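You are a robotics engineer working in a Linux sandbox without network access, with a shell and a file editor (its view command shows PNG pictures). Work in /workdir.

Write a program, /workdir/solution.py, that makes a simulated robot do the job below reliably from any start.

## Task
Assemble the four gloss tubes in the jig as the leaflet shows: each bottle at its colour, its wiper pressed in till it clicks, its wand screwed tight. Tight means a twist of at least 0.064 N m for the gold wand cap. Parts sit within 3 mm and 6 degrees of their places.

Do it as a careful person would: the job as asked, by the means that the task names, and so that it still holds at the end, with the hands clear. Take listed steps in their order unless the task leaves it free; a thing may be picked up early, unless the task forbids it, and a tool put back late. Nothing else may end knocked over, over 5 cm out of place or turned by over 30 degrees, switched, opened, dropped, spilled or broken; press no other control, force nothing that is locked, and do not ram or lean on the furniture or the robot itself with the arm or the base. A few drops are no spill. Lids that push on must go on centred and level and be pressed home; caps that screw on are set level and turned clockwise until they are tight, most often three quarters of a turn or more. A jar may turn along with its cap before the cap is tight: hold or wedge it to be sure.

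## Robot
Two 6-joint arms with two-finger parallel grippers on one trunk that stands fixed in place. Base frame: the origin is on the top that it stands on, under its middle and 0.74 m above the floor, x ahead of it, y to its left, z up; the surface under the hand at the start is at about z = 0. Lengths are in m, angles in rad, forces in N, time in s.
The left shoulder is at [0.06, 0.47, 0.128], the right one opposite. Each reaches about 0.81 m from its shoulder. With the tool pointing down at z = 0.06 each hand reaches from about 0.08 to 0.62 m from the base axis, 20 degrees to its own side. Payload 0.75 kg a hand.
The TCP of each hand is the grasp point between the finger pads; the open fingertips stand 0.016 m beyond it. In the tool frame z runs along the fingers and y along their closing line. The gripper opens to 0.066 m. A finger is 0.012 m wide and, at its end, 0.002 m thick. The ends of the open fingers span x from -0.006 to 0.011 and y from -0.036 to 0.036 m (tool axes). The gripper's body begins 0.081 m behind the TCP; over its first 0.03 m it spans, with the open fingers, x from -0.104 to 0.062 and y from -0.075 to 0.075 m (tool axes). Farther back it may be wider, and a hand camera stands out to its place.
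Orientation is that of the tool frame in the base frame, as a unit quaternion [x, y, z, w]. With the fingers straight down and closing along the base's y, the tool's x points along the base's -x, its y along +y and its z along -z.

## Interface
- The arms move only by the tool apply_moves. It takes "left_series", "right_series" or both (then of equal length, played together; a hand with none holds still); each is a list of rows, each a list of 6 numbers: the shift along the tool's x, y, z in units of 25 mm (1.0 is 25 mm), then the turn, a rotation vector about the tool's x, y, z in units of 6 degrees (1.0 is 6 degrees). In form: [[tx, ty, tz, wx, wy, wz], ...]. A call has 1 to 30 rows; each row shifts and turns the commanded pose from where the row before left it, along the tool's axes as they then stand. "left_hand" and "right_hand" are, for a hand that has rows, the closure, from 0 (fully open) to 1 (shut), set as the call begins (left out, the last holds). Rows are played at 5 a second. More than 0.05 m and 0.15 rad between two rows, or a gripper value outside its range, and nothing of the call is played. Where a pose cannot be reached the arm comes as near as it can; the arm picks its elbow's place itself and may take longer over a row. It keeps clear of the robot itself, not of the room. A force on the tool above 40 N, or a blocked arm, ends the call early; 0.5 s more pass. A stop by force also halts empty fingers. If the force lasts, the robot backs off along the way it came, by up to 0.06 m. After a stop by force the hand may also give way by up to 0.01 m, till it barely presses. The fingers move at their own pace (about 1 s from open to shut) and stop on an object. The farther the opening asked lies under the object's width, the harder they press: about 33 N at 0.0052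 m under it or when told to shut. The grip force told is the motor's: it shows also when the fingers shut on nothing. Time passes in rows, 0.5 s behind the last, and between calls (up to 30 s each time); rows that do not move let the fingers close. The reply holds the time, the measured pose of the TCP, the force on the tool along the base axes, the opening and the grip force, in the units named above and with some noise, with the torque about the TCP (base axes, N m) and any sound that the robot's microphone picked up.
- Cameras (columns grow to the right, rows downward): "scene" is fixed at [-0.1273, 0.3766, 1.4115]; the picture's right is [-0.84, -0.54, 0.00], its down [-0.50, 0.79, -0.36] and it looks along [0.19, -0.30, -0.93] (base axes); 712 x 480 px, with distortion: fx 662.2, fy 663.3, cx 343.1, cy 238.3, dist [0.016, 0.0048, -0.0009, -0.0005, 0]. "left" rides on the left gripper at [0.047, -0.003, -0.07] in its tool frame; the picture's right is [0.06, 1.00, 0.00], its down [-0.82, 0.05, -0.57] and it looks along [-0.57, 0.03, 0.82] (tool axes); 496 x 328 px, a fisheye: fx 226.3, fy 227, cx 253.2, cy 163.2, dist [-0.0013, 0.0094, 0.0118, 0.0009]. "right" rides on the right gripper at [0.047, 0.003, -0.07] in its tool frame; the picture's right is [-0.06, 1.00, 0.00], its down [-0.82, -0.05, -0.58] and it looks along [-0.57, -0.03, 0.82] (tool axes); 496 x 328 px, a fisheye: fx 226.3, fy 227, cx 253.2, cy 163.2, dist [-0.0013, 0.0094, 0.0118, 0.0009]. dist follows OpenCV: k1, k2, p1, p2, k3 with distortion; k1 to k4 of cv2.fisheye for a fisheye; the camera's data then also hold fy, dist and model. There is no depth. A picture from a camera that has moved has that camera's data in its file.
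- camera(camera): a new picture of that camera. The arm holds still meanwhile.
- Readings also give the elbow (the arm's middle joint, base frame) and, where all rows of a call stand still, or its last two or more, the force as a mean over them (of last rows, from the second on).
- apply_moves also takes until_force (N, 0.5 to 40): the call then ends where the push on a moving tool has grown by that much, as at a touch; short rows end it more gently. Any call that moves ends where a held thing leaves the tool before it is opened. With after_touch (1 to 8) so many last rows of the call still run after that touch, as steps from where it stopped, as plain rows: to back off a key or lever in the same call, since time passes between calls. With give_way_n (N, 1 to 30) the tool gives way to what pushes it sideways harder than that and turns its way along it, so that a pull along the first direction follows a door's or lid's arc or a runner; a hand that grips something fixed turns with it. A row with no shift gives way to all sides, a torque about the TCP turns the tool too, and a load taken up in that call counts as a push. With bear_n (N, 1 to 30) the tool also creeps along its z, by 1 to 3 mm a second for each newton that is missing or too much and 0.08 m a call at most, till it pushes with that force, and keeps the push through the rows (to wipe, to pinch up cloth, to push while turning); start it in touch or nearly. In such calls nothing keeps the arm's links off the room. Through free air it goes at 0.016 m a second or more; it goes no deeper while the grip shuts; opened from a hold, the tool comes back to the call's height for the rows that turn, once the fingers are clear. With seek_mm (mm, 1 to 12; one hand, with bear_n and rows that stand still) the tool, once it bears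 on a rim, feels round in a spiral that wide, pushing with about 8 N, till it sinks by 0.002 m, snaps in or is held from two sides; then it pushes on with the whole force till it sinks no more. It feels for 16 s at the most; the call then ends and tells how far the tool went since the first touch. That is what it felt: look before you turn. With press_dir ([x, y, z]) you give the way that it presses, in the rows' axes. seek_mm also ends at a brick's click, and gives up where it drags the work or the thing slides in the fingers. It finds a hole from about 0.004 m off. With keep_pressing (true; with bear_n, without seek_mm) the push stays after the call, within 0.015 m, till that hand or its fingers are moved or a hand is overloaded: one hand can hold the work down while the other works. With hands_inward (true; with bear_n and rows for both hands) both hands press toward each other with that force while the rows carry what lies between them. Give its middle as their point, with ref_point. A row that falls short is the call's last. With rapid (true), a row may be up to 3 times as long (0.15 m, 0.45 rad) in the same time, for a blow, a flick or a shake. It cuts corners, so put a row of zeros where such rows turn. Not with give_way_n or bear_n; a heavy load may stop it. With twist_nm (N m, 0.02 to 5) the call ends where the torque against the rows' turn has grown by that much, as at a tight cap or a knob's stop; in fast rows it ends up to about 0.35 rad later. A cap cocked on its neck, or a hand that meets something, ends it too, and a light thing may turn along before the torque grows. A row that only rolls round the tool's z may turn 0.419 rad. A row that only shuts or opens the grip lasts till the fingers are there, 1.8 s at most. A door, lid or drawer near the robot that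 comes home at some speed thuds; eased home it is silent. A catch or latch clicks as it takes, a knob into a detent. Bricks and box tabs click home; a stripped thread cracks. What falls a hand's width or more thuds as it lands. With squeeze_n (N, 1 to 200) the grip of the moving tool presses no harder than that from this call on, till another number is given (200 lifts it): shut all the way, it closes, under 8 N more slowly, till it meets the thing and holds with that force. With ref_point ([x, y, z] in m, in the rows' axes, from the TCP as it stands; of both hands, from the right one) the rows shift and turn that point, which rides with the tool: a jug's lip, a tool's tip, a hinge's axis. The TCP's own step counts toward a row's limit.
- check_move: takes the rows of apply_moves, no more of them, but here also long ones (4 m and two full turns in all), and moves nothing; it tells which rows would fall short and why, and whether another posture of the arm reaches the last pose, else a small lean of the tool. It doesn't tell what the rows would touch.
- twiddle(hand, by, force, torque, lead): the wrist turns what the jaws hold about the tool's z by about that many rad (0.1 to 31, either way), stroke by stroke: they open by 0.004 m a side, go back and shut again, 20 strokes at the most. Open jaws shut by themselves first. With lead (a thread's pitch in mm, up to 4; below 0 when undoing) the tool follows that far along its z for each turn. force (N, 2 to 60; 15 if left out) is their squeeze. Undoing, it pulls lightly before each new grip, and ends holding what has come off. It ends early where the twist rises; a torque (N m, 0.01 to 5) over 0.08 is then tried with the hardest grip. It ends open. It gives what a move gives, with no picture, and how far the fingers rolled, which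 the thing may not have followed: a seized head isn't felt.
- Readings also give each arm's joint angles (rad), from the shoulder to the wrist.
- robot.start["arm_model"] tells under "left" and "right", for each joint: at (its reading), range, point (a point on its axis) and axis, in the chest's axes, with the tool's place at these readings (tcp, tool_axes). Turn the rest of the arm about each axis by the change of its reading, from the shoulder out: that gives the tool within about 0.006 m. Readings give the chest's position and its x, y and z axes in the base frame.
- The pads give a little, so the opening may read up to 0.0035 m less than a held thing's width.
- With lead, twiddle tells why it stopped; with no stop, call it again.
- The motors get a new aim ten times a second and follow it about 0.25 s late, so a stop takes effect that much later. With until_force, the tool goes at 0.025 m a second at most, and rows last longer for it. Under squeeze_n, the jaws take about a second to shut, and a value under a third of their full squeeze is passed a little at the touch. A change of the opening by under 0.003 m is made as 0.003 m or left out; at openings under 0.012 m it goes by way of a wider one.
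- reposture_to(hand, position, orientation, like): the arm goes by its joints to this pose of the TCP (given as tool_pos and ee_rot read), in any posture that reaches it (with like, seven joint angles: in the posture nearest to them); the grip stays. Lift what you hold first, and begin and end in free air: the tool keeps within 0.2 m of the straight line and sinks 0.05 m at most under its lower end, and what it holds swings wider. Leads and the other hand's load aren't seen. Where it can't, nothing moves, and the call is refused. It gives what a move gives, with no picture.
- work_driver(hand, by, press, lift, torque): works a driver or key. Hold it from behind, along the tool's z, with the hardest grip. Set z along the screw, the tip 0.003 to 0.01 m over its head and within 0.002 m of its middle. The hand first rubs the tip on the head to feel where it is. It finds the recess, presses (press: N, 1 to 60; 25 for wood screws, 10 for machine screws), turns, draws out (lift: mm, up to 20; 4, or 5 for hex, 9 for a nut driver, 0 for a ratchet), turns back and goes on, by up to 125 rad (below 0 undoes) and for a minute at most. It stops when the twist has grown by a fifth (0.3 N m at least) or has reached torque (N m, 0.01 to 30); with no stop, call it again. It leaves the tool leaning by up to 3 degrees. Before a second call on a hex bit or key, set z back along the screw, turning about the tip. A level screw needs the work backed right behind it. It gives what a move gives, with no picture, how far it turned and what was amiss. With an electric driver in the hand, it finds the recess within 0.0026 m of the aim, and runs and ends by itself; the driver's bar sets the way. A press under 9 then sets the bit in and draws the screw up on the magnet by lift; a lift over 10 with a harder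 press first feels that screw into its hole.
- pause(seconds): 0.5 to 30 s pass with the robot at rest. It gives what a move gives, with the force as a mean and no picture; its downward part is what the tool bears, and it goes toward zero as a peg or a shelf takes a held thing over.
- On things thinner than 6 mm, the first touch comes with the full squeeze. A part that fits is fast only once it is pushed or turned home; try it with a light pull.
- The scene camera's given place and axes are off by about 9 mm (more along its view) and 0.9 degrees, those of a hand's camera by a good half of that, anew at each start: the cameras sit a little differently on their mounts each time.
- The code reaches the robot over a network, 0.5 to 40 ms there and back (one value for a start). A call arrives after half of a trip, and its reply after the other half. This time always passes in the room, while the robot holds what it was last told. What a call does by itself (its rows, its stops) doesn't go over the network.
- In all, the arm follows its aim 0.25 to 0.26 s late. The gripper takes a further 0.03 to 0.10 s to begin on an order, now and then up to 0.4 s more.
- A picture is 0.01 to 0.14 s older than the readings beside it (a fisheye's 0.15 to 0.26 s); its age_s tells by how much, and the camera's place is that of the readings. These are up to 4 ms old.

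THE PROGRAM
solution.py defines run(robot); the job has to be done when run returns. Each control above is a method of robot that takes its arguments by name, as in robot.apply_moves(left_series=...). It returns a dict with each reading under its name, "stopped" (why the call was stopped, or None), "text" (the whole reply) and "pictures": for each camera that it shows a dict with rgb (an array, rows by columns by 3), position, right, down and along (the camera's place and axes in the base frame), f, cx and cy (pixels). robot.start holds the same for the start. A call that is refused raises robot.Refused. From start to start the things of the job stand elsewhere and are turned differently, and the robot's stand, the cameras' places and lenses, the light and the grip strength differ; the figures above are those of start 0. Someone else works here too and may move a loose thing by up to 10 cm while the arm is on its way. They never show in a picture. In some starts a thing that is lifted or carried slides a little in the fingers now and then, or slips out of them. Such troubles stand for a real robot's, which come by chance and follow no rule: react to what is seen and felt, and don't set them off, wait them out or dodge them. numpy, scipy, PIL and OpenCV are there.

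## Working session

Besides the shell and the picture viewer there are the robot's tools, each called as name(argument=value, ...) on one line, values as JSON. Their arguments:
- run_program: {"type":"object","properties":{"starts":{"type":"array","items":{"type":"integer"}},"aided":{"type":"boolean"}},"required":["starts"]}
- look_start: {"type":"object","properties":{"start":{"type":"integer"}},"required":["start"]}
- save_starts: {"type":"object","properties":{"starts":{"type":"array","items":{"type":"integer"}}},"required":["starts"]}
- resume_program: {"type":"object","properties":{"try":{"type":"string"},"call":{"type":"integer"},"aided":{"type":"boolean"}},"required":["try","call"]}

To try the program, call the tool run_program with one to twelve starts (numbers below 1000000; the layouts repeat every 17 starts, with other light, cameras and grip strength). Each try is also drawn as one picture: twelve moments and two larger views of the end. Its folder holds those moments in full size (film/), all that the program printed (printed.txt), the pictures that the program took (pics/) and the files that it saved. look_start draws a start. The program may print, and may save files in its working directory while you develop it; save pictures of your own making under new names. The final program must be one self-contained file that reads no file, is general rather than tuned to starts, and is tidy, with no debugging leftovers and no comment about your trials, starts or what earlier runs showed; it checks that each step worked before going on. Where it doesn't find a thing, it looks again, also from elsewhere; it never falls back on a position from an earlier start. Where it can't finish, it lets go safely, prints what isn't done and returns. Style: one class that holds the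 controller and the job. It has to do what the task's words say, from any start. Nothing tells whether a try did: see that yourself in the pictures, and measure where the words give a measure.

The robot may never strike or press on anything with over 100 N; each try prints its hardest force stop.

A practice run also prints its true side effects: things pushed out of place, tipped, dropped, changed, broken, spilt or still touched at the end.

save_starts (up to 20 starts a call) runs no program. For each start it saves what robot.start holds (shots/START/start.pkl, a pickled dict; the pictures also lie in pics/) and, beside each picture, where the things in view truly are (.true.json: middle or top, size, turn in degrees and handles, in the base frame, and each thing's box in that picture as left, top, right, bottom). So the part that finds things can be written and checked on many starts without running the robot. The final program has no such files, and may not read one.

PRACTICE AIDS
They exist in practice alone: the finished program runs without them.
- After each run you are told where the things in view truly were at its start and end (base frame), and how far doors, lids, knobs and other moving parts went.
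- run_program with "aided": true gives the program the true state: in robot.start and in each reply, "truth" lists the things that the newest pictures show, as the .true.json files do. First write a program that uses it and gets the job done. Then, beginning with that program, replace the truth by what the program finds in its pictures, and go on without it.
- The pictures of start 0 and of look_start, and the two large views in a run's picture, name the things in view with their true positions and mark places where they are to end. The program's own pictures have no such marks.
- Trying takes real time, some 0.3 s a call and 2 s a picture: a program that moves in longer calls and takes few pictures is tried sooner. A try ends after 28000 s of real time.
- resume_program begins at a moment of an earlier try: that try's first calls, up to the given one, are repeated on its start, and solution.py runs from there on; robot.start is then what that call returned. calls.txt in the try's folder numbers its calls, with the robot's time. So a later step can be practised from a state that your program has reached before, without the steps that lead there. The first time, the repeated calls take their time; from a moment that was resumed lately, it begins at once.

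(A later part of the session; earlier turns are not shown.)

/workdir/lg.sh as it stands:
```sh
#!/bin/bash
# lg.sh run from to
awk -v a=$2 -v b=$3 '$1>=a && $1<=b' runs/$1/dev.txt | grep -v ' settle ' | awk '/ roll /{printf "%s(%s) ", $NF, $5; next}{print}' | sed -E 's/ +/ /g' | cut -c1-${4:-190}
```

View /workdir/viz/a.png

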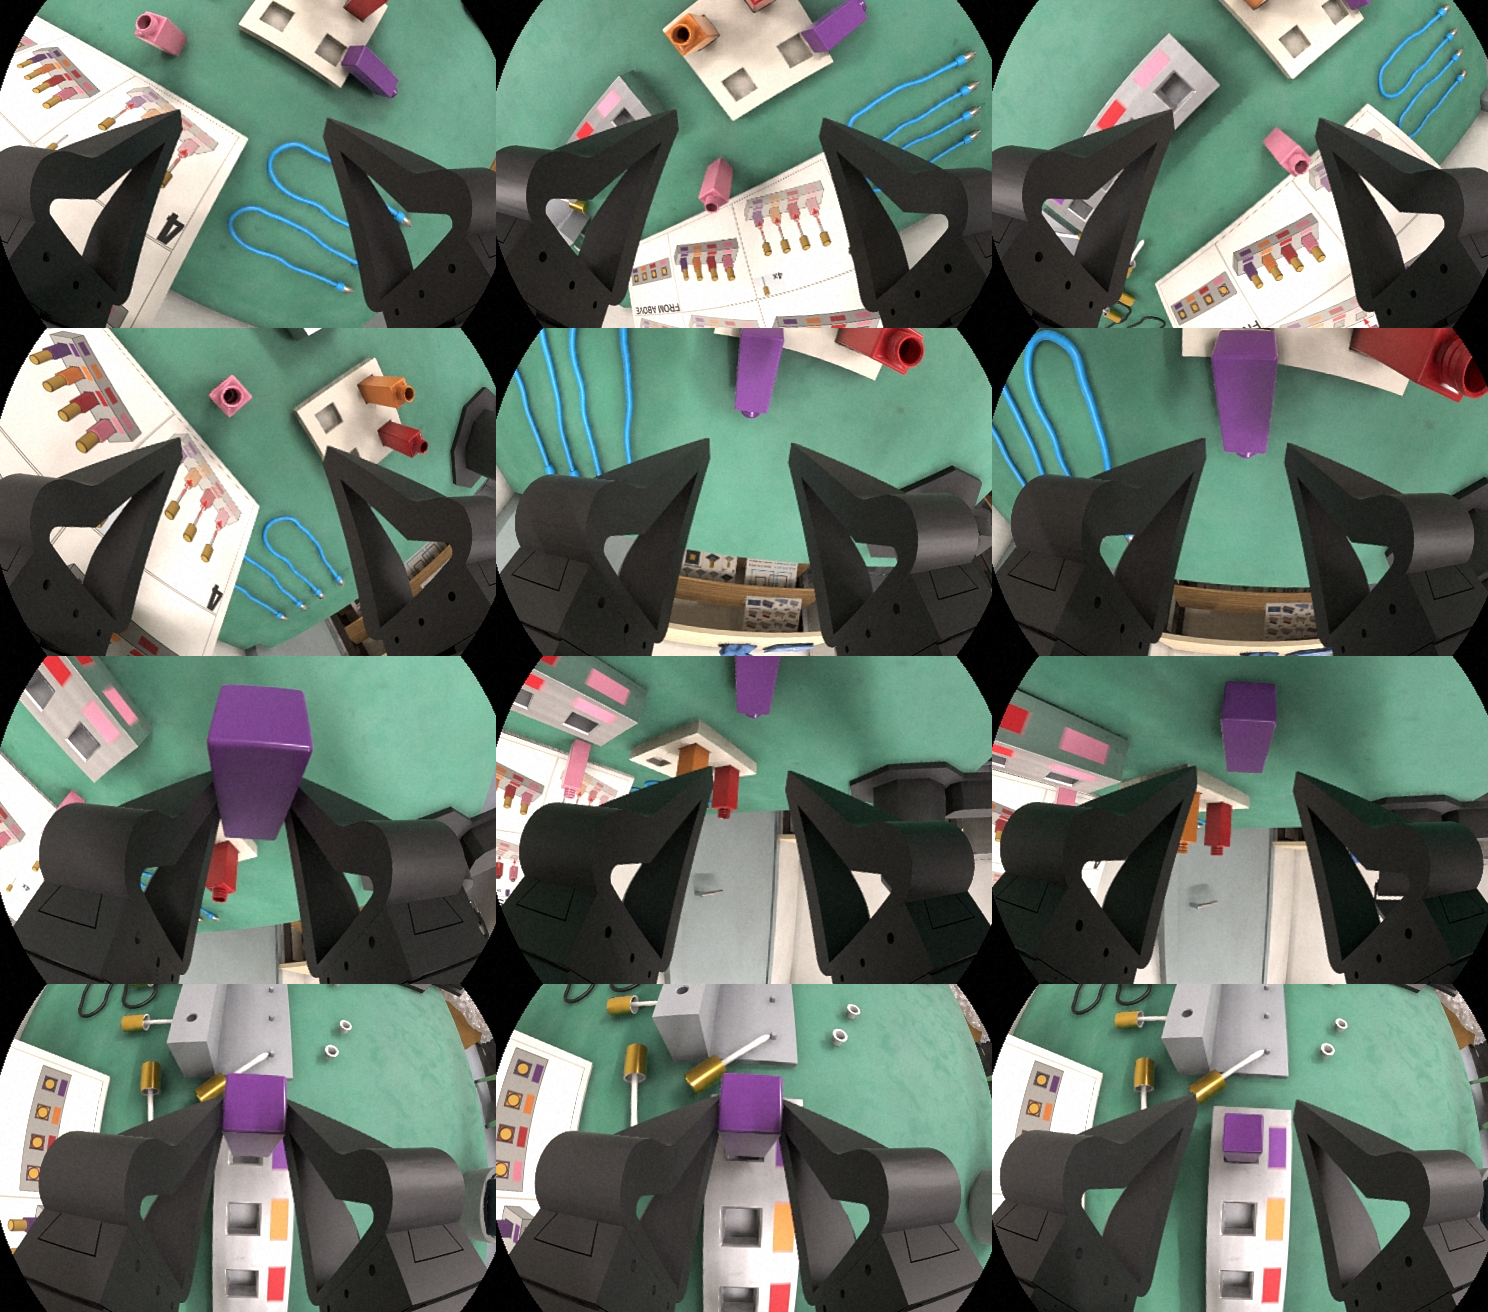

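```bash
cd /workdir; for d in runs/01[2-6]_start*; do [ -f $d/dev.txt ] && echo "$d: $(grep -E '!! advance|left the tool|slip|thud' $d/dev.txt | sed -E 's/ +/ /g; s/ shares.*//' | cut -c1-120 | tr '\n' '|' | cut -c1-420)"; done
```

```text
runs/012_start0:  118 188 72 !! advance the purple bottle doesn't go in| 135 203 72 !! advance the purple bottle doesn't go in| 144 212 73 !! advance the purple bottle doesn't go in| 178 248 75 !! advance the orange bottle doesn't go in| 376 470 102 !! advance the wiper doesn't go in| 415 516 108 !! advance the wiper has slid in the fingers|
runs/012_start3:  126 195 71 !! advance the orange bottle is not where it was| 529 642 131 !! advance the wand has slid in the fingers| 672 826 151 # stopped in row 1 (right hand): the held thing left the tool; the commanded pose is now the measured one [| 729 882 151 # stopped in row 1 (right hand): the held thing left the tool; the commanded pose is now the measured one [| 730 882 151 # stopped in row 1 (right hand): the held thing
runs/012_start5:  101 169 68 !! advance the purple bottle is not where it was| 176 245 74 !! advance the red bottle is not where it was| 191 261 76 !! advance the red bottle is not where it was| 369 458 103 !! advance the wiper is not where it was| 393 487 110 !! advance the wiper is not where it was| 904 1125 195 # stopped in row 1 (left hand): the held thing left the tool; the commanded pose is now the measured one [| 923 1145 195 
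runs/013_start1: 
runs/013_start10: 
runs/013_start12:  160 248 115 !! advance the red bottle is not where it was|
runs/013_start13:  156 256 116 !! advance the red bottle is not where it was|
runs/013_start14: 
runs/013_start16: 
runs/013_start2: 
runs/013_start4: 
runs/013_start5:  326 486 146 !! advance the wiper is not where it was|
runs/013_start6: 
runs/013_start7: 
runs/013_start8: 
runs/014_start1: 
runs/014_start10: 
runs/014_start14: 
runs/014_start16:  348 444 123 !! advance the wiper doesn't go in|
runs/014_start2: 
runs/014_start4:  370 481 132 !! advance the wiper is not where it was| 379 494 164 !! advance no wiper can be taken where it lies| 436 613 191 !! advance the wiper is not where it was| 558 785 228 !! advance the wiper doesn't go in| 574 813 237 !! advance the wiper is not where it was| 585 832 273 !! advance no wiper can be taken where it lies| 638 945 302 !! advance the wiper is not where it was| 663 1000 320 # stopped in row 1 (ri
runs/014_start6: 
runs/014_start7:  248 321 107 !! advance the wiper is not where it was| 287 380 126 !! advance the right arm was stopped| 292 387 129 !! advance the right arm was stopped| 298 395 132 !! advance the right arm was stopped|
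runs/014_start8:  497 618 163 # stopped in row 5 (right hand): the held thing left the tool; the commanded pose is now the measured one [| 497 618 163 !! advance the right arm was stopped on its way|
runs/014_start9:  720 1000 285 !! advance the wand is not where it was| 798 1120 313 !! advance no wand is in sight| 868 1217 334 !! advance the wand is not where it was| 947 1334 359 !! advance no wand is in sight|1033 1448 381 !! advance the wand is not where it was|1110 1552 402 !! advance no wand is in sight|1182 1650 424 !! advance no wand is in sight|1246 1745 446 !! advance the fingers met something beside the wand|1250 1752 4
runs/015_start0:  179 246 73 # None ['heard: thud']| 180 247 73 !! advance the left arm was stopped on its way| 338 414 94 # None ['heard: thud']| 339 416 94 !! advance the right arm was stopped on its way| 542 669 144 !! advance the wand is not where it was|
runs/015_start11:  140 205 71 !! advance the orange bottle is not where it was| 322 416 108 !! advance the right arm was stopped on its way| 363 465 134 !! advance no wiper can be taken where it lies| 414 540 164 !! advance no wiper can be taken where it lies| 464 626 196 !! advance no wiper can be taken where it lies| 514 709 226 !! advance no wiper can be taken where it lies| 564 792 258 !! advance no wiper can be taken where it lie
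runs/015_start12:  253 316 85 !! advance the right arm was stopped on its way| 486 582 130 !! advance the red tube's wiper sat askew| 665 853 226 !! advance the right arm was stopped|
runs/015_start15:  174 240 76 !! advance the jig is not where it was| 253 333 90 # None ['heard: thud']| 254 334 90 !! advance the right arm was stopped on its way| 315 405 104 !! advance the wiper is not where it was| 487 626 156 !! advance no wiper is in sight| 550 731 188 !! advance the wiper is not where it was| 638 861 222 !! advance no wiper is in sight| 716 973 251 !! advance no wiper is in sight| 780 1079 284 !! advance there 
runs/015_start16:  141 206 70 !! advance the left arm was stopped on its way| 153 223 71 !! advance the orange bottle is not where it was| 225 304 82 !! advance the red bottle is not where it was| 283 371 92 !! advance no red bottle can be taken where it lies| 348 457 99 !! advance the red bottle has slid in the fingers| 349 459 99 !! advance there is no place to set the red bottle down| 349 459 99 !! advance there is no place to set 
runs/015_start3:  207 287 79 # None ['heard: thud']| 208 288 79 !! advance the left arm was stopped on its way| 368 464 106 # None ['heard: thud']| 369 466 106 !! advance the left arm was stopped on its way| 530 651 139 !! advance the purple tube's wiper sat askew| 568 693 144 !! advance the purple tube's wiper sat askew| 605 733 149 !! advance the purple tube's wiper sat askew| 666 802 158 !! advance the purple tube's wiper didn't c
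runs/015_start4:  230 289 78 !! advance the red bottle doesn't go in| 289 349 85 !! advance the left arm was stopped on its way| 448 541 111 # None ['heard: thud']| 449 542 111 !! advance the right arm was stopped on its way| 464 564 116 !! advance the wiper is not where it was| 652 806 192 !! advance no wiper can be taken where it lies| 702 892 230 !! advance no wiper can be taken where it lies| 752 978 268 !! advance no wiper can b
runs/015_start5:  303 370 93 !! advance the right arm was stopped on its way| 556 668 155 !! advance the wand is not where it was| 672 838 203 !! advance the right arm was stopped on its way|
runs/015_start8:  109 170 64 !! advance the left arm was stopped on its way| 382 468 110 # None ['heard: thud']| 383 469 110 !! advance the right arm was stopped on its way| 510 625 143 !! advance the purple tube's wiper sat askew| 652 802 183 !! advance the fingers met something beside the wand| 658 815 188 !! advance the right arm was stopped| 753 967 248 !! advance the right arm was stopped on its way|
runs/015_start9:  114 177 69 !! advance the jig is not where it was| 252 341 94 # None ['heard: thud']| 253 342 94 !! advance the right arm was stopped on its way| 490 662 165 !! advance the left arm was stopped on its way| 553 751 188 !! advance the wand has slid in the fingers| 705 944 230 !! advance the wand doesn't go in|
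runs/016_start34:  283 380 122 !! advance the wiper is not where it was| 391 518 157 !! advance the wiper doesn't go in|
runs/016_start35:  331 406 132 !! advance the orange tube's wiper has caught in the neck| 367 456 145 !! advance the orange tube's wiper has caught in the neck| 399 498 158 !! advance the orange tube's wiper has caught in the neck| 408 512 164 !! advance the wiper is not where it was|
runs/016_start36: 
runs/016_start37:  615 836 211 !! advance no wand is in sight| 692 935 229 !! advance no wand is in sight| 769 1035 246 !! advance no wand is in sight| 846 1130 265 !! advance no wand is in sight| 923 1234 284 !! advance no wand is in sight| 976 1309 301 !! advance the wand is not where it was| 994 1336 309 !! advance the wand is not where it was|
runs/016_start38: 
runs/016_start39:  549 749 225 !! advance the fingers met something beside the wand|
runs/016_start40: 
runs/016_start41:  443 571 163 !! advance the jig is not where it was|
runs/016_start42:  226 304 100 !! advance the wiper is not where it was| 315 426 131 !! advance the wiper is not where it was| 554 736 204 !! advance the fingers met something beside the wand| 570 766 216 !! advance the fingers met something beside the wand|
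runs/016_start43: 
```

```bash
cd /workdir; ./lg.sh 017_start48 176 262 220; ./lg.sh 017_start48 455 860 200 | grep -v "see_tube\|see_in_hand"
```

```text
 176 263 143 DROP red [193.5 356.2 152.3]
 178 266 143 fingers 0 -> 0.0 
 178 266 143 !! advance the left arm was stopped on its way shares 
 178 266 143 recover
 178 266 143 advance red
 190 278 152 take_stock missing ['red'] hints [] sh 0.30/41 last 0.14/75 n106
 190 278 152 fetch red
 190 278 152 look_everywhere
 239 342 163 take_stock missing [] hints [] sh 0.86/223 last 0.19/339 n9
 239 342 168 take red@[185. 409. 12.] left a115 h20 o36 lean25 side0 c17.3
 243 358 168 see_again red True err [-4.9 0.2 -8.4] tilt 92/106 yaw -18.9 sh 0.72/82 last 0.61/78 n9
 246 361 169 see_again red True err [-5.1 0.8 -9.2] tilt 92/106 yaw -35.3 sh 0.67/81 last 0.67/81 n9
 248 364 169 # stopped in row 3 (left hand): the force on the tool passed its limit at 41 N (the readings are from after the stop); the commanded pose is now the measured one ['stopped in row 3 (left hand): the force on 
 248 364 169 push False [-2. -0.2 -8.1] F [-1.3 0.3 5. ]
 248 364 169 !! take the fingers met something beside the red bottle shares 
 248 364 169 !! fetch the fingers met something beside the red bottle shares 
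 248 364 169 !! advance the fingers met something beside the red bottle shares 
 248 364 169 recover
 249 366 169 advance red
 249 366 169 fetch red
 249 366 172 take red@[185. 410. 11.] left a115 h20 o36 lean23 side-5 c17.4
 252 371 173 see_again red True err [-6. 0.8 -9.8] tilt 95/106 yaw -25.7 sh 0.75/82 last 0.71/82 n9
 255 374 173 see_again red True err [-5.7 -0.1 -7.8] tilt 95/106 yaw -28.5 sh 0.71/81 last 0.67/81 n9
 258 377 173 push True [-1.7 0.1 -4.4] F [ 1. 1.3 26. ]
 262 381 173 fingers 0 -> 23.1 
 456 657 260 see_again wiper True err [ 1.1 -1.7 -0.1] tilt 0/0 sh 0.75/48 last 0.75/48 n9
 459 660 260 push True [ 0.2 1.3 -1.1] F [1.1 1.2 2.5]
 462 662 260 fingers 0 -> 14.9 
 464 670 261 DROP wiper [ 157.9 -171.9 604.9]
 465 672 261 # None ['heard: thud']
 466 673 261 # None ['heard: thud']
 466 673 261 fingers 0 -> 0.0 
 466 673 261 !! advance the right arm was stopped on its way shares 
 466 673 261 recover
 466 673 261 advance pink
 478 690 275 take_stock missing ['wiper'] hints [('wiper', array([174.4, 69.1, 6.9])), ('wiper', array([243.3, -4.8, 40.9])), ('wiper', array([286.6, -98.4, 74.9]))] sh 0.46/8 last 0.19/145 n227
 478 690 275 fetch wiper
 478 690 275 look_everywhere
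 528 759 310 take_stock missing [] hints [] sh 0.53/275 last 0.27/382 n323
 528 759 317 take wiper@[190. -43. 41.] left a62 h12 o32 lean33 side29 c6.4
 532 796 321 see_again wiper True err [-40.2 -22. -39.1] tilt 81/0 sh 0.40/77 last 0.10/72 n108
 533 802 322 fingers 25 -> 25.0 
 538 809 326 see_again wiper False err [-40.2 -22. -39.1] tilt 81/0 sh 0.26/68 last 0.18/71 n108
 538 809 326 !! take the wiper is not where it was shares 
 538 809 326 !! fetch the wiper is not where it was shares 
 538 809 326 !! advance the wiper is not where it was shares 
 538 809 326 recover
 539 815 326 advance pink
 552 834 341 take_stock missing ['wiper'] hints [('wiper', array([ 306.8, -169.7, 5.7])), ('wiper', array([176.5, 101. , 40.9])), ('wiper', array([243.4, -7.2, 40.9]))] sh 0.40/258 last 0.14/265 n197
 552 834 341 fetch wiper
 552 834 341 look_everywhere
 602 903 376 take_stock missing ['wiper'] hints [('wiper', array([239.5, -42.4, 40.9])), ('wiper', array([237.4, 187.4, 40.9])), ('wiper', array([166.6, 378.5, 22.9]))] sh 0.44/210 last 0.32/346 n296
 614 945 391 take_stock missing [] hints [] sh 0.55/10 last 0.15/148 n235
 614 945 422 clear_out
 614 945 425 take wand@[ 333. -129. 11.] right a78 h23 o36 lean19 side-15 c5.0
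 617 983 425 see_again wand True err [-0.8 0. -0. ] tilt 88/88 sh 0.80/147 last 0.78/147 n9
 617 983 426 see_again wiper False err [ 86.8 -110.4 -73. ] tilt 80/0 sh 0.13/47 last 0.13/47 n12
 621 988 428 see_again wand True err [-0.7 -0.4 -0.9] tilt 88/88 sh 0.83/143 last 0.82/143 n9
 625 992 428 push True [ 2.2 -0.3 -2. ] F [1.8 0.7 2.8]
 629 995 428 fingers 0 -> 20.3 
 630 997 428 put_down right
 639 1008 430 push True [ 0.5 0.7 -3.4] F [-6.1 -3.2 8.4]
 641 1010 430 fingers 36 -> 36.2 
 642 1012 430 fetch wiper
 642 1012 457 take wiper@[ 313. -124. 7.] right a80 h6 o23 lean30 side29 c14.0
 645 1044 461 see_again wiper False err [ 86.8 -110.4 -73. ] tilt 80/0 sh 0.19/72 last 0.03/72 n108
 645 1044 461 !! take the wiper is not where it was shares 
 645 1044 461 !! fetch the wiper is not where it was shares 
 645 1044 461 !! advance the wiper is not where it was shares 
 645 1044 461 recover
 646 1049 461 advance pink
 658 1063 476 take_stock missing ['wiper'] hints [('wiper', array([241.9, -42.6, 40.9])), ('wiper', array([ 413.2, -222.1, 6.9])), ('wiper', array([ 253.4, -132.6, 13.7]))] sh 0.48/232 last 0.21/185 n
 658 1063 476 fetch wiper
 658 1063 476 look_everywhere
 708 1135 510 take_stock missing ['wiper'] hints [('wiper', array([188.7, -34.9, 40.9])), ('wiper', array([238.4, 189.2, 40.9])), ('wiper', array([ 286.2, -101.1, 74.9]))] sh 0.47/207 last 0.31/180 n2
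 720 1178 525 take_stock missing [] hints [] sh 0.62/11 last 0.18/80 n198
 720 1178 551 take wiper@[ 319. -125. 7.] right a80 h6 o23 lean15 side-10 c8.7
 723 1212 556 see_again wiper False err [ 92.9 -110.8 -73. ] tilt 80/0 sh 0.16/69 last 0.00/68 n108
 723 1212 556 !! take the wiper is not where it was shares 
 723 1212 556 !! fetch the wiper is not where it was shares 
 723 1212 556 !! advance the wiper is not where it was shares 
 723 1212 556 recover
 724 1218 556 advance pink
 736 1231 570 take_stock missing [] hints [] sh 0.62/8 last 0.16/136 n256
 736 1231 570 fetch wiper
 736 1231 597 take wiper@[215. -42. 41.] left a80 h6 o23 lean0 side0 c7.7
 740 1268 601 see_again wiper False err [-10.8 -27.4 -39. ] tilt 80/0 sh 0.24/78 last 0.13/59 n108
 740 1268 601 !! take the wiper is not where it was shares 
 740 1268 601 !! fetch the wiper is not where it was shares 
 740 1268 601 !! advance the wiper is not where it was shares 
 740 1268 601 recover
 740 1268 601 advance pink
 753 1292 617 take_stock missing [] hints [] sh 0.55/6 last 0.27/138 n214
 753 1292 617 fetch wiper
 753 1292 644 take wiper@[ 306. -110. 7.] right a80 h6 o23 lean30 side1 c10.8
 756 1327 649 see_again wiper False err [ 80.1 -96.4 -73. ] tilt 80/0 sh 0.31/60 last 0.06/76 n108
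 756 1327 649 !! take the wiper is not where it was shares 
 756 1327 649 !! fetch the wiper is not where it was shares 
 756 1327 649 !! advance the wiper is not where it was shares 
 756 1327 649 recover
 757 1332 649 advance pink
 769 1344 665 take_stock missing ['wiper'] hints [('wiper', array([198.4, -43.5, 40.9])), ('wiper', array([303. , -31.1, 6.9])), ('wiper', array([ 374.5, -209.8, 6.9]))] sh 0.46/212 last 0.16/255 n257
 769 1344 665 fetch wiper
 769 1344 665 look_everywhere
 819 1418 699 take_stock missing ['wiper'] hints [('wiper', array([273.1, 375.4, 22.9])), ('wiper', array([239.4, 98.8, 40.8])), ('wiper', array([237.1, 187.3, 40.9]))] sh 0.49/271 last 0.26/338 n311
 832 1462 707 take_stock missing ['wiper'] hints [('wiper', array([168.8, 379.3, 22.9])), ('wiper', array([274.1, 271.4, 22.9])), ('wiper', array([168.3, 277.9, 22.9]))] sh 0.38/73 last 0.25/196 n118
 844 1484 717 take_stock missing [] hints [] sh 0.69/11 last 0.26/138 n153
 844 1484 745 take wiper@[233. -49. 7.] right a62 h12 o32 lean23 side-15 c8.3
 848 1520 750 see_again wiper False err [ 6.6 -35.5 -73. ] tilt 80/0 sh 0.25/24 last 0.11/60 n108
 848 1520 750 !! take the wiper is not where it was shares 
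 848 1520 750 !! fetch the wiper is not where it was shares 
 848 1520 750 !! advance the wiper is not where it was shares 
 848 1520 750 recover
 849 1525 750 advance purple
```

```bash
cd /workdir; ./lg.sh 017_start54 345 760 200 | grep -v "see_tube"
```

```text
 346 481 207 push True [ 0. -0.8 -0.4] F [0.8 0.5 2.6]
 348 483 207 fingers 0 -> 14.2 
 350 487 208 DROP wiper [ 143.7 -325.2 180.9]
 351 488 208 # None ['heard: thud']
 352 490 208 fingers 0 -> 0.0 
 352 490 208 !! advance the right arm was stopped on its way shares 
 352 490 208 recover
 352 490 208 advance red
 364 502 216 take_stock missing [] hints [] sh 0.88/250 last 0.12/234 n109
 364 502 216 fetch wiper
 364 502 221 take wiper@[ 148. -173. 6.] right a30 h12 o32 lean30 side0 c1.6
 367 520 222 see_again wiper True err [ 2. -1.4 0.2] tilt 0/0 sh 0.91/48 last 0.91/48 n9
 372 525 223 see_again wiper True err [ 1.9 -1.8 -0.2] tilt 0/0 sh 0.49/48 last 0.47/48 n9
 378 530 223 push True [-1.7 0.2 -1.8] F [-0.2 0. 2.8]
 382 534 223 fingers 0 -> 14.9 
 386 541 224 see_in_hand 0.00 wiper slid [-2.4 0. -2.2] [0. 0. 0.] | err [ 2.2 -2.4 -0.9] tilt 1/1 w14.5 
 392 547 226 see_in_hand 0.00 wiper slid [-2.4 0. -2.2] [0. 0. 0.] | err [ 1.5 -1.8 -0.6] tilt 0/1 w14.5 
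 392 547 227 lower right
 399 554 227 push True [-1.2 1.1 -1.3] F [-0.8 -0.8 3.5]
 400 555 227 push True [-1.1 -1.3 -6.4] F [-0.8 -2.5 4.2]
 402 557 227 fingers 32 -> 31.7 
 405 559 230 see_wiper sh 0.89 err [ 1.9 -1.7 -0.9] tilt 0/0 sh 0.89/48 last 0.34/68 n49
 405 559 230 advance pink
 405 559 230 fetch wiper
 405 559 296 clear_out
 405 559 296 take wiper@[ 46. -290. 7.] right a140 h6 o30 lean40 side0 c2.1
 408 593 297 see_again wiper True err [ 1.9 -1. 0.2] tilt 180/180 sh 0.52/24 last 0.00/0 n9
 411 596 298 see_again wiper True err [-1. -2.4 -1.2] tilt 180/180 sh 0.52/80 last 0.47/80 n9
 413 598 298 push True [ 0.4 -0.9 -0.8] F [1.6 2.2 1.7]
 415 601 298 fingers 0 -> 13.5 
 416 602 298 fingers 30 -> 30.4 
 416 602 298 !! take the wiper is not where it was shares 
 416 602 298 !! clear_out the wiper is not where it was shares 
 416 602 298 !! fetch the wiper is not where it was shares 
 416 602 298 !! advance the wiper is not where it was shares 
 416 602 298 recover
 417 604 298 advance pink
 429 617 306 take_stock missing [] hints [] sh 0.77/320 last 0.16/136 n136
 429 617 306 fetch wiper
 429 617 369 clear_out
 429 617 370 take wiper@[ 45. -290. 7.] right a140 h6 o23 lean40 side0 c2.3
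 432 652 370 see_again wiper True err [ 1.7 -1.3 0.3] tilt 180/180 sh 0.50/15 last 0.00/0 n9
 433 653 371 fingers 30 -> 30.0 
 436 656 371 see_again wiper True err [-1.4 -1.9 -1.4] tilt 180/180 sh 0.54/80 last 0.43/80 n9
 440 659 371 push True [ 0.4 0.8 -0.5] F [2.9 1.8 8.2]
 442 662 371 fingers 0 -> 13.9 
 443 663 371 fingers 30 -> 29.7 
 443 663 371 !! take the wiper is not where it was shares 
 443 663 371 !! clear_out the wiper is not where it was shares 
 443 663 371 !! fetch the wiper is not where it was shares 
 443 663 371 !! advance the wiper is not where it was shares 
 443 663 371 recover
 444 665 371 advance pink
 456 677 379 take_stock missing [] hints [] sh 0.76/316 last 0.23/127 n134
 456 677 379 fetch wiper
 456 677 442 clear_out
 456 677 443 take wiper@[ 45. -291. 7.] right a140 h6 o23 lean40 side0 c2.4
 459 712 443 see_again wiper True err [ 1.9 -1.9 0.3] tilt 180/180 sh 0.50/15 last 0.00/0 n9
 463 716 444 see_again wiper False err [-51.1 48.1 0.3] tilt 180/180 sh 0.00/80 last 0.00/79 n9
 463 716 444 !! take the wiper is not where it was shares 
 463 716 444 !! clear_out the wiper is not where it was shares 
 463 716 444 !! fetch the wiper is not where it was shares 
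 463 716 444 !! advance the wiper is not where it was shares 
 463 716 444 recover
 464 718 444 advance pink
 476 731 453 take_stock missing [] hints [] sh 0.82/311 last 0.09/96 n136
 476 731 453 fetch wiper
 476 731 517 clear_out
 476 731 517 take wiper@[ 97. -341. 7.] right a132 h6 o23 lean48 side0 c2.9
 479 767 519 see_again wiper True err [ 1.2 -2.2 0.3] tilt 180/180 sh 0.00/2 last 0.00/0 n9
 483 771 520 see_again wiper True err [-2.6 -2.7 -1. ] tilt 180/180 sh 0.61/79 last 0.51/79 n9
 487 775 520 push True [-0. 0.7 -2.1] F [0.5 0.1 2.8]
 491 778 520 fingers 0 -> 10.6 
 492 780 520 put_down right
 495 790 524 see_in_hand 0.00 wiper slid [3.9 0. 2. ] [0. 0. 0.] | err [ 3.2 -2.1 -4.6] tilt 97/96 w10.6 
 499 795 524 push True [-0.7 1.1 -2.4] F [-1.2 -0.3 3.4]
 501 796 524 fingers 23 -> 22.4 
 502 798 524 !! put_down the wiper is not where it was shares 
 502 798 524 !! clear_out the wiper is not where it was shares 
 502 798 524 !! fetch the wiper is not where it was shares 
 502 798 524 !! advance the wiper is not where it was shares 
 502 798 524 recover
 503 799 524 advance pink
 515 812 530 take_stock missing [] hints [] sh 0.87/246 last 0.23/307 n65
 515 812 530 fetch wiper
 515 812 534 take wiper@[ 129. -240. 6.] right a30 h12 o32 lean30 side0 c1.9
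 518 824 534 see_again wiper True err [ 1.2 -1.9 0.3] tilt 0/0 sh 0.91/48 last 0.16/48 n9
 519 826 535 fingers 25 -> 24.8 
 524 832 536 see_again wiper True err [ 1.5 -1.6 0. ] tilt 0/0 sh 0.45/48 last 0.45/48 n9
 527 834 536 push True [-0.3 -0.9 0.9] F [-0.1 1.3 1.9]
 529 837 536 fingers 0 -> 14.5 
 533 846 537 see_in_hand 0.00 wiper slid [-0.2 0. -1. ] [0. 0. 0.] | err [ 1.5 -2.3 -0.6] tilt 1/0 w14.5 
 537 851 539 see_in_hand 0.00 wiper slid [-0.2 0. -1. ] [0. 0. 0.] | err [ 1.2 -3.2 -1.3] tilt 1/1 w14.5 
 537 851 540 lower right
 545 858 540 push True [-1.4 -1.7 0.2] F [-1.5 -0.3 9.3]
 546 859 540 push True [-1.2 -2.2 -4.3] F [3. 8.5 3.7]
 548 861 540 fingers 25 -> 24.4 
 551 863 543 see_wiper sh 0.83 err [ 1.8 -2. -0.5] tilt 1/0 sh 0.83/48 last 0.28/74 n49
 551 863 543 advance purple
 551 863 543 press purple
 554 869 547 see_wiper sh 0.91 err [ 2. -1.6 -0.9] tilt 0/0 sh 0.91/50 last 0.25/58 n49
 558 878 549 fingers 10 -> 15.2 
 561 881 549 push True [-1.1 -1.2 -0.4] F [0.5 0.2 6.4]
 562 882 549 push True [-1.6 -1.9 -6.3] F [-3.1 -4. 11.5]
 563 883 549 # None ['heard: snap']
 563 883 549 push True [ -1.7 -1.7 -10.2] F [-1.1 -0.2 20.1]
 564 884 549 advance orange
 564 884 549 press orange
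 568 893 553 see_wiper sh 0.91 err [ 1.6 -2.1 -0.3] tilt 0/0 sh 0.91/50 last 0.38/64 n49
 574 904 555 fingers 10 -> 10.6 
 580 910 555 push True [-0.1 -1.1 -0.1] F [ 1.3 -2.2 9.8]
 581 910 555 push True [-0.9 0.1 -5.9] F [ 1.6 -1.3 16.7]
 582 911 555 # None ['heard: snap']
 582 911 555 push True [ -0.9 0.1 -10. ] F [ 0.6 0.4 20.2]
 583 912 555 advance red
 583 912 555 press red
 586 915 558 see_wiper sh 0.91 err [ 2.2 -1.4 -0.4] tilt 0/0 sh 0.91/50 last 0.35/73 n49
 590 924 561 fingers 10 -> 9.2 
 592 926 561 push True [-0.1 0.2 -0.1] F [ 1.9 -2.1 7.8]
 593 926 561 # None ['heard: snap']
 593 926 561 push True [-0.5 1.1 -4.9] F [ 1.1 -1.6 17.2]
 594 928 561 advance pink
 594 928 561 press pink
 597 930 564 see_wiper sh 0.91 err [ 2.1 -1.5 -0. ] tilt 0/0 sh 0.91/50 last 0.35/73 n49
 603 941 567 fingers 10 -> 9.6 
 605 943 567 push True [-0.5 0.4 -0.6] F [ 0.8 -1.7 2.3]
 606 944 567 # None ['heard: snap']
 606 944 567 push True [-1.1 1.3 -4.5] F [ 2. -2.2 15.1]
 607 945 567 advance purple
 607 945 567 fetch wand
 607 945 576 take wand@[ 351. -132. 84.] right a0 h16 o38 lean0 side0 c0.4
 611 960 576 see_again wand True err [ 2.7 -1.5 -0.4] tilt 0/1 sh 0.78/62 last 0.43/100 n9
 614 964 578 see_again wand True err [ 2.1 -1.6 -0.2] tilt 1/1 sh 0.84/106 last 0.83/106 n9
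 619 968 578 push True [-1.6 0.6 -0.5] F [0.9 0.3 2.9]
 623 971 578 fingers 0 -> 20.8 
 627 977 581 see_in_hand 0.50 wand slid [-1.7 -0.1 0.2] [-0. 0.1 -0. ] | err [ 1.7 -1.9 -0.9] tilt 0/0 w20.8 sh 0.82/25 last 0.52/84 n64
 630 982 584 see_in_hand 0.59 wand slid [-2.2 -0.2 0.9] [-0.9 1.5 0. ] | err [ 2. -1.9 -0.7] tilt 2/1 w20.8 sh 0.84/27 last 0.59/87 n64
 634 989 588 see_in_hand 0.54 wand slid [-5.9 -0.4 5.4] [-0.3 12.7 0. ] | err [ 2.9 -3.2 -4.4] tilt 11/3 w20.8 sh 0.81/27 last 0.51/105 n64
 637 996 592 see_in_hand 0.53 wand slid [-5.6 -0.1 5.3] [ 0.8 11.3 -0.5] | err [ 3.1 -2.2 -5.4] tilt 2/13 w20.8 sh 0.78/32 last 0.56/102 n64
 637 996 595 lower right
 642 1004 595 push True [ 0. -0.7 -3.4] F [3.5 7.4 2.1]
 643 1005 595 push True [ 0. -2.4 -0.1] F [ 1.3 -0.2 2.3]
 644 1006 595 push True [-0.1 -2.7 -6.7] F [4.6 7.5 5.2]
 654 1014 595 push True [-1.2 -1.3 0.4] F [-0.2 0.6 3.9]
 655 1014 595 push True [-1. -1.7 -5.5] F [5.1 6.7 4. ]
 662 1020 595 push True [ 0.6 -0.2 -1.5] F [5.6 9. 2.1]
 663 1020 595 push True [ 2.1 -0.9 1.6] F [-0.6 0.8 2. ]
 664 1022 595 push True [ 0.3 -0.9 -5.3] F [ 2.6 3.1 13.9]
 672 1028 595 push True [ 0.3 -0.2 -2.4] F [5. 7.8 2.2]
 673 1029 595 push True [ 0.9 -0.2 1.8] F [0.3 0.7 2.7]
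 674 1030 595 push True [ 1.5 -2.5 0.2] F [1.3 2.4 4.4]
 675 1031 595 push True [ 1.9 -2.7 -0.2] F [-0.2 3.4 5. ]
 676 1032 595 push True [ 1.5 -3.5 -1.4] F [0.2 5.6 6.2]
 677 1033 595 push True [ 1.8 -6. -5.8] F [ 2.1 7.6 15.2]
 679 1035 595 fingers 38 -> 38.0 
 682 1037 597 seated purple 4 False sh 0.11/80 last 0.11/80 n1
 682 1037 597 !! advance the wand is not where it was shares 
 682 1037 597 recover
 682 1037 597 advance purple
 685 1044 600 seated purple 4 False sh 0.24/80 last 0.24/80 n1
 697 1059 615 take_stock missing ['wand'] hints [] sh 0.80/272 last 0.43/107 n192
 697 1059 615 fetch wand
 697 1059 623 take wand@[ 383. -384. 11.] right a61 h16 o38 lean29 side0 c2.7
 700 1085 624 see_again wand True err [ 2.3 -0.7 -0.4] tilt 90/90 sh 0.92/117 last 0.91/118 n9
 703 1089 625 see_again wand True err [ 2.2 -1.4 0.5] tilt 90/90 sh 0.89/144 last 0.89/144 n9
 707 1092 625 push True [-0.7 0.2 0.3] F [ 0.1 -0.1 1.8]
 709 1094 625 fingers 0 -> 20.8 
 713 1104 629 see_in_hand 0.67 wand slid [-0.5 0.1 -0.4] [ 0.1 -0.1 0.7] | err [ 1.7 -2.3 -0.4] tilt 1/1 w20.8 sh 0.69/100 last 0.67/100 n64
 716 1108 631 see_in_hand 0.75 wand slid [-0.7 0.1 0.1] [ 0.2 -0.2 0.7] | err [ 1.4 -1.3 -1.5] tilt 1/1 w20.8 sh 0.75/100 last 0.75/100 n64
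 723 1117 635 see_in_hand 0.64 wand slid [ 0.9 -0.1 -0.7] [ -0.2 -17.2 -0.5] | err [ 0.9 -2.5 0.5] tilt 17/18 w20.8 sh 0.64/117 last 0.63/118 n64
 723 1117 637 !! advance the wand has slid in the fingers shares 
 723 1117 637 recover
 724 1122 637 advance purple
 724 1122 637 put_down right
 727 1129 640 see_in_hand 0.92 wand slid [ 0.7 -0.1 -0.5] [ -0.3 -17.6 -0.9] | err [ 1.8 -1.2 0.2] tilt 90/90 w20.8 sh 0.93/118 last 0.92/118 n64
 733 1137 641 push True [ 0.7 1.1 -2.1] F [-2.7 -9.4 5.5]
 735 1138 641 fingers 38 -> 38.0 
 736 1140 641 fetch wand
 736 1140 653 take wand@[180. -28. 11.] right a70 h16 o38 lean20 side0 c2.6
 739 1154 653 see_again wand True err [ 2. -0.9 -0.1] tilt 89/90 sh 0.80/148 last 0.77/148 n9
 740 1158 656 fingers 29 -> 29.0 
 743 1161 657 see_again wand True err [ 2.2 -1.8 0.7] tilt 90/90 sh 0.89/146 last 0.83/146 n9
 746 1164 657 push True [-1. 0.3 2. ] F [1.5 0.3 1.8]
 749 1166 657 fingers 0 -> 20.8 
 753 1175 660 see_in_hand 0.64 wand slid [-0.4 0.1 -0.1] [0.1 0.4 0.7] | err [ 1.6 -1.4 -0.4] tilt 1/1 w20.8 sh 0.65/115 last 0.65/114 n64
 756 1179 662 see_in_hand 0.65 wand slid [-0.2 0.1 -0.2] [0.1 0.5 0.8] | err [ 1.5 -1.7 -0.8] tilt 1/2 w20.8 sh 0.65/114 last 0.65/114 n64
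 759 1185 666 see_in_hand 0.64 wand slid [-0.5 -0.1 0.3] [ 0. -0.6 0.4] | err [ 1.2 -2.6 -0.7] tilt 2/2 w20.8 sh 0.64/114 last 0.64/114 n64
 759 1185 669 lower right
```

```bash
cd /workdir; ./lg.sh 017_start49 585 720 200 | grep -v "see_tube"; echo; ./lg.sh 017_start47 110 250 200; echo;  ./lg.sh 017_start52 370 450 200
```

```text
 587 880 403 fingers 0 -> 20.4 
 588 881 403 put_down right
 589 882 403 DROP wand [ 242.7 -186.9 128.4]
 591 884 403 fingers 0 -> 0.0 
 591 884 403 !! put_down the right arm was stopped on its way shares 
 591 884 403 !! fetch the right arm was stopped on its way shares 
 591 884 403 !! advance the right arm was stopped on its way shares 
 591 884 403 recover
 591 884 403 advance pink
 603 897 411 take_stock missing [] hints [('wand', array([ 127. , -255.4, 11. ]))] sh 0.67/96 last 0.67/96 n69
 603 897 411 fetch wand
 603 897 440 take wand@[198. -2. 43.] left a90 h-21 o13 lean17 side17 c4.6
 607 933 441 see_again wand False err [-29. -23.9 -25.3] tilt 88/0 sh 0.30/139 last 0.10/139 n9
 607 933 441 !! take the wand is not where it was shares 
 607 933 441 !! fetch the wand is not where it was shares 
 607 933 441 !! advance the wand is not where it was shares 
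 607 933 441 recover
 607 933 441 advance pink
 620 955 454 take_stock missing ['wand'] hints [] sh 0.58/145 last 0.41/88 n128
 620 955 454 fetch wand
 620 955 454 look_everywhere
 670 1022 471 take_stock missing [] hints [] sh 0.79/782 last 0.17/728 n14
 670 1022 484 take wand@[ 197. -212. 19.] right a84 h16 o29 lean6 side0 c3.6
 673 1053 485 see_again wand True err [ 1.9 -1.6 -0.2] tilt 89/90 sh 0.89/150 last 0.89/150 n9
 674 1056 486 fingers 38 -> 38.0 
 677 1058 486 see_again wand True err [ 1.8 -1.9 0.4] tilt 89/90 sh 0.81/146 last 0.81/146 n9
 679 1060 486 push True [-0.3 -0.2 -0.1] F [-0.2 -0.1 3.1]
 681 1062 486 fingers 0 -> 20.0 
 682 1064 486 put_down right
 686 1075 489 see_in_hand 0.95 wand slid [-1.2 0.1 -7.1] [0.1 6.3 1.7] | err [ 4.3 -3.1 0.4] tilt 84/85 w20.0 sh 0.95/111 last 0.95/111 n64
 686 1075 489 !! put_down a straight move is out of reach shares 
 686 1075 489 !! fetch a straight move is out of reach shares 
 686 1075 489 !! advance a straight move is out of reach shares 
 686 1075 489 recover
 687 1078 489 advance pink
 687 1078 489 put_down right
 690 1081 492 see_in_hand 0.95 wand slid [-1.2 0.2 -7. ] [0.1 6.3 1.9] | err [ 3. -3.7 0.9] tilt 90/91 w20.0 sh 0.95/110 last 0.95/110 n64
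 692 1086 492 push True [ 0.1 0.1 -5.4] F [-3.4 -7.5 8.8]
 694 1088 492 fingers 38 -> 38.4 
 695 1089 492 fetch wand
 695 1089 499 take wand@[340. -72. 11.] left a70 h16 o29 lean20 side0 c2.6
 699 1104 500 see_again wand True err [ 2.6 -2.8 -0.6] tilt 89/90 sh 0.86/148 last 0.17/147 n9
 700 1106 501 fingers 38 -> 38.0 
 705 1110 502 see_again wand True err [ 2.9 -3.1 -1.1] tilt 90/90 sh 0.86/146 last 0.86/146 n9
 710 1115 502 push True [ 1.1 -0.5 2.3] F [ 1.2 -2.4 2.1]
 714 1118 502 fingers 0 -> 20.8 
 718 1128 506 see_in_hand 0.93 wand slid [1.1 0.1 0.9] [-0. -0.2 0.1] | err [ 4.7 -1.1 -0.8] tilt 1/1 w20.8 sh 0.94/111 last 0.94/111 n64

 111 182 121 fingers 0 -> 23.0 
 113 186 121 DROP purple [285.4 209.2 197.9]
 114 187 121 # None ['heard: thud']
 115 188 121 fingers 0 -> 0.0 
 115 188 121 !! advance the left arm was stopped on its way shares 
 115 188 121 recover
 115 188 121 advance purple
 127 200 124 take_stock missing [] hints [] sh 0.79/366 last 0.52/328 n5
 127 200 124 fetch purple
 127 200 126 take purple@[343. 151. 12.] left a80 h51 o44 lean10 side0 c2.6
 130 211 127 see_again purple True err [-1.4 0.3 -0.5] tilt 90/90 yaw -3.5 sh 0.80/128 last 0.78/128 n9
 131 212 127 fingers 34 -> 34.0 
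 134 215 127 see_again purple True err [-1.4 0.3 -0.2] tilt 90/90 yaw -12.6 sh 0.69/128 last 0.69/128 n9
 140 220 127 push True [-0. -0.2 -0.3] F [ 1.5 -2.3 2.4]
 142 222 127 fingers 0 -> 23.2 
 143 224 127 put_down left
 146 230 129 see_in_hand 0.72 purple slid [-0. 0.1 -0.4] [-0.6 -0.3 -0.2] | err [-0.7 -1. -0.1] tilt 90/90 yaw -0.6 w23.2 sh 0.72/106 last 0.69/106 n64
 152 238 129 push True [-0.4 1.4 -2.8] F [ 4.8 -10.4 -0.3]
 154 240 129 fingers 34 -> 34.3 
 155 242 129 fetch purple
 155 242 130 take purple@[323. -85. 12.] right a60 h51 o34 lean30 side0 c3.4
 159 250 131 see_again purple True err [-1. -0.2 -0.4] tilt 90/90 yaw -7.3 sh 0.75/78 last 0.14/76 n9
 160 252 131 fingers 44 -> 43.9 
 163 255 132 see_again purple True err [-1. -0.1 0.4] tilt 89/90 yaw 35.8 sh 0.82/128 last 0.82/128 n9
 169 260 132 push True [-0.6 -1. -1.8] F [1. 1.3 2. ]
 173 264 132 fingers 0 -> 23.2 
 177 271 134 see_in_hand 0.49 purple slid [ 4. -0.1 5.3] [-0. 23.9 -0.2] | err [-13.9 -0.6 1.6] tilt 24/1 yaw 0.4 w23.2 sh 0.51/71 last 0.51/71 n64
 177 271 134 see_tube purple err [-0.6 0.4 0.7] tilt 0/0 yaw -0.0 sh 0.70/65 last 0.70/65 n10
 181 277 136 see_in_hand 0.45 purple slid [ 4.5 -0.4 4.3] [-0.4 23.8 -0.6] | err [-13.5 -0.9 -2.6] tilt 1/24 yaw 0.1 w23.2 sh 0.45/70 last 0.41/70 n64
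 181 277 137 see_tube purple err [-1. 0.1 0.4] tilt 0/0 yaw 0.2 sh 0.85/131 last 0.85/131 n10
 181 277 137 lower right
 184 282 137 push True [ 0.5 -1.4 -3.8] F [ 5.1 3.4 12.5]
 194 290 137 push True [-0.6 -0. -3.9] F [-2.3 -4.1 7.3]
 200 294 137 push True [-0.3 -0.8 -3.9] F [ 4. 3.9 14.9]
 208 301 137 push True [-1.4 0.3 -3.9] F [ 2.8 2. 10.1]
 212 304 137 push True [ 0.5 -0.3 -3.8] F [ 3.3 0.7 11.2]
 217 308 137 push True [-0.8 0.6 -3.8] F [2.2 1.2 8.3]
 223 313 137 push True [ 1.1 0. -3.7] F [ 3.5 0.4 10.8]
 224 313 137 !! advance the purple bottle doesn't go in shares 
 224 313 137 recover
 225 315 137 advance purple
 225 315 137 put_down right
 228 323 140 see_in_hand 0.72 purple slid [-0.7 -0.1 -0.8] [-0.2 -1.3 -0. ] | err [-1.3 -0.1 -1.1] tilt 25/25 yaw 0.3 w23.0 sh 0.73/102 last 0.73/102 n64
 231 330 140 push True [-0.4 -0.5 -0.4] F [0.5 0.4 4.1]
 233 332 140 fingers 44 -> 44.2 
 234 334 140 fetch purple
 234 334 141 take purple@[320. -80. 31.] right a14 h55 o44 lean14 side0 c0.6
 237 340 142 see_again purple True err [-0.6 0.5 -0.7] tilt 0/0 yaw 0.7 sh 0.68/125 last 0.39/131 n27
 238 342 142 fingers 34 -> 34.0 
 241 345 143 see_again purple True err [-0.4 0.6 -1. ] tilt 0/0 yaw -0.1 sh 0.71/129 last 0.41/129 n27
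 247 351 143 push True [ 1.1 -1.1 -0.3] F [1.2 1.8 2.6]
 250 353 143 fingers 0 -> 23.0 

 372 534 235 see_again wiper True err [2.1 0.3 0.1] tilt 0/0 sh 0.47/48 last 0.47/48 n9
 378 539 235 push True [-1.1 -0.7 5.5] F [-2.1 11.6 5.1]
 381 542 235 fingers 0 -> 14.7 
 385 549 236 see_in_hand 0.00 wiper slid [ 2. 0. -1.7] [0. 0. 0.] | err [-3.7 2.1 1.1] tilt 1/1 w14.7 
 385 549 238 see_tube pink err [-2.8 2.6 0.4] tilt 0/0 yaw 0.5 sh 0.85/178 last 0.45/6 n11
 388 553 238 see_in_hand 0.00 wiper slid [ 2. 0. -1.7] [0. 0. 0.] | err [-3.1 2.4 0.7] tilt 0/0 w14.7 
 388 553 240 see_tube pink err [-2.7 3. 0.9] tilt 0/0 yaw 0.5 sh 0.75/262 last 0.35/16 n11
 388 553 240 lower left
 396 562 240 push True [-0.5 1. 0.1] F [ 0.4 -0.3 4.6]
 397 562 240 push True [-0.2 1.2 -2.9] F [ 1.8 -2.1 10.5]
 399 564 240 fingers 32 -> 31.8 
 402 566 243 see_tube pink err [-2.5 3.2 0.3] tilt 1/0 yaw 0.6 sh 0.79/229 last 0.58/97 n11
 402 566 244 see_wiper sh 0.79 err [-2.1 4.5 4.3] tilt 21/0 sh 0.79/57 last 0.31/67 n49
 402 566 244 !! advance the pink tube's wiper has caught in the neck shares 
 402 566 244 recover
 403 570 244 advance pink
 403 570 244 fetch wiper
 403 570 250 take wiper@[274. 165. 84.] left a15 h12 o25 lean6 side0 c1.4
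 406 580 250 see_again wiper True err [-3.5 2.8 4.3] tilt 21/0 sh 0.91/48 last 0.18/48 n9
 409 586 254 see_again wiper True err [-3.5 2.7 2.5] tilt 21/0 sh 0.56/48 last 0.56/48 n9
 411 588 254 push True [0.3 0.9 0.6] F [ 0.8 -1.6 1.6]
 413 591 254 fingers 0 -> 14.0 
 414 592 254 put_down left
 417 598 257 see_in_hand 0.00 wiper slid [-0.9 0. 1.1] [0. 0. 0.] | err [-1.6 4.1 2.5] tilt 0/21 w13.6 
 421 602 257 push True [-0.8 0.4 -4.7] F [ 0.2 0.9 10.2]
 423 604 257 fingers 25 -> 24.8 
 424 606 257 fetch wiper
 424 606 264 take wiper@[360. 120. 6.] left a0 h12 o32 lean0 side0 c0.4
 427 614 264 see_again wiper True err [-2.7 3. 0.3] tilt 0/0 sh 0.91/51 last 0.15/57 n9
 430 620 267 see_again wiper True err [-2.8 3.1 0. ] tilt 0/0 sh 0.68/60 last 0.66/60 n9
 433 623 267 push True [ 1. -0.3 0.9] F [ 1. -2.2 2.4]
 435 626 267 fingers 0 -> 14.0 
 439 630 268 see_in_hand 0.00 wiper slid [ 1. 0. -1.1] [0. 0. 0.] | err [-3.2 0.2 -0.3] tilt 0/1 w14.0 
 439 630 270 see_tube pink err [-3.5 1.8 -0.1] tilt 1/0 yaw 0.1 sh 0.74/202 last 0.61/83 n11
 443 635 270 see_in_hand 0.00 wiper slid [ 1. 0. -1.1] [0. 0. 0.] | err [-3.3 0.6 -0.6] tilt 1/1 w14.0 
 443 635 272 see_tube pink err [-3.8 1.8 -0.1] tilt 0/0 yaw 0.1 sh 0.65/182 last 0.43/72 n11
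 443 635 272 lower left
 450 643 272 push True [ 0.7 -0.2 1.2] F [0.5 0.4 6.1]
```

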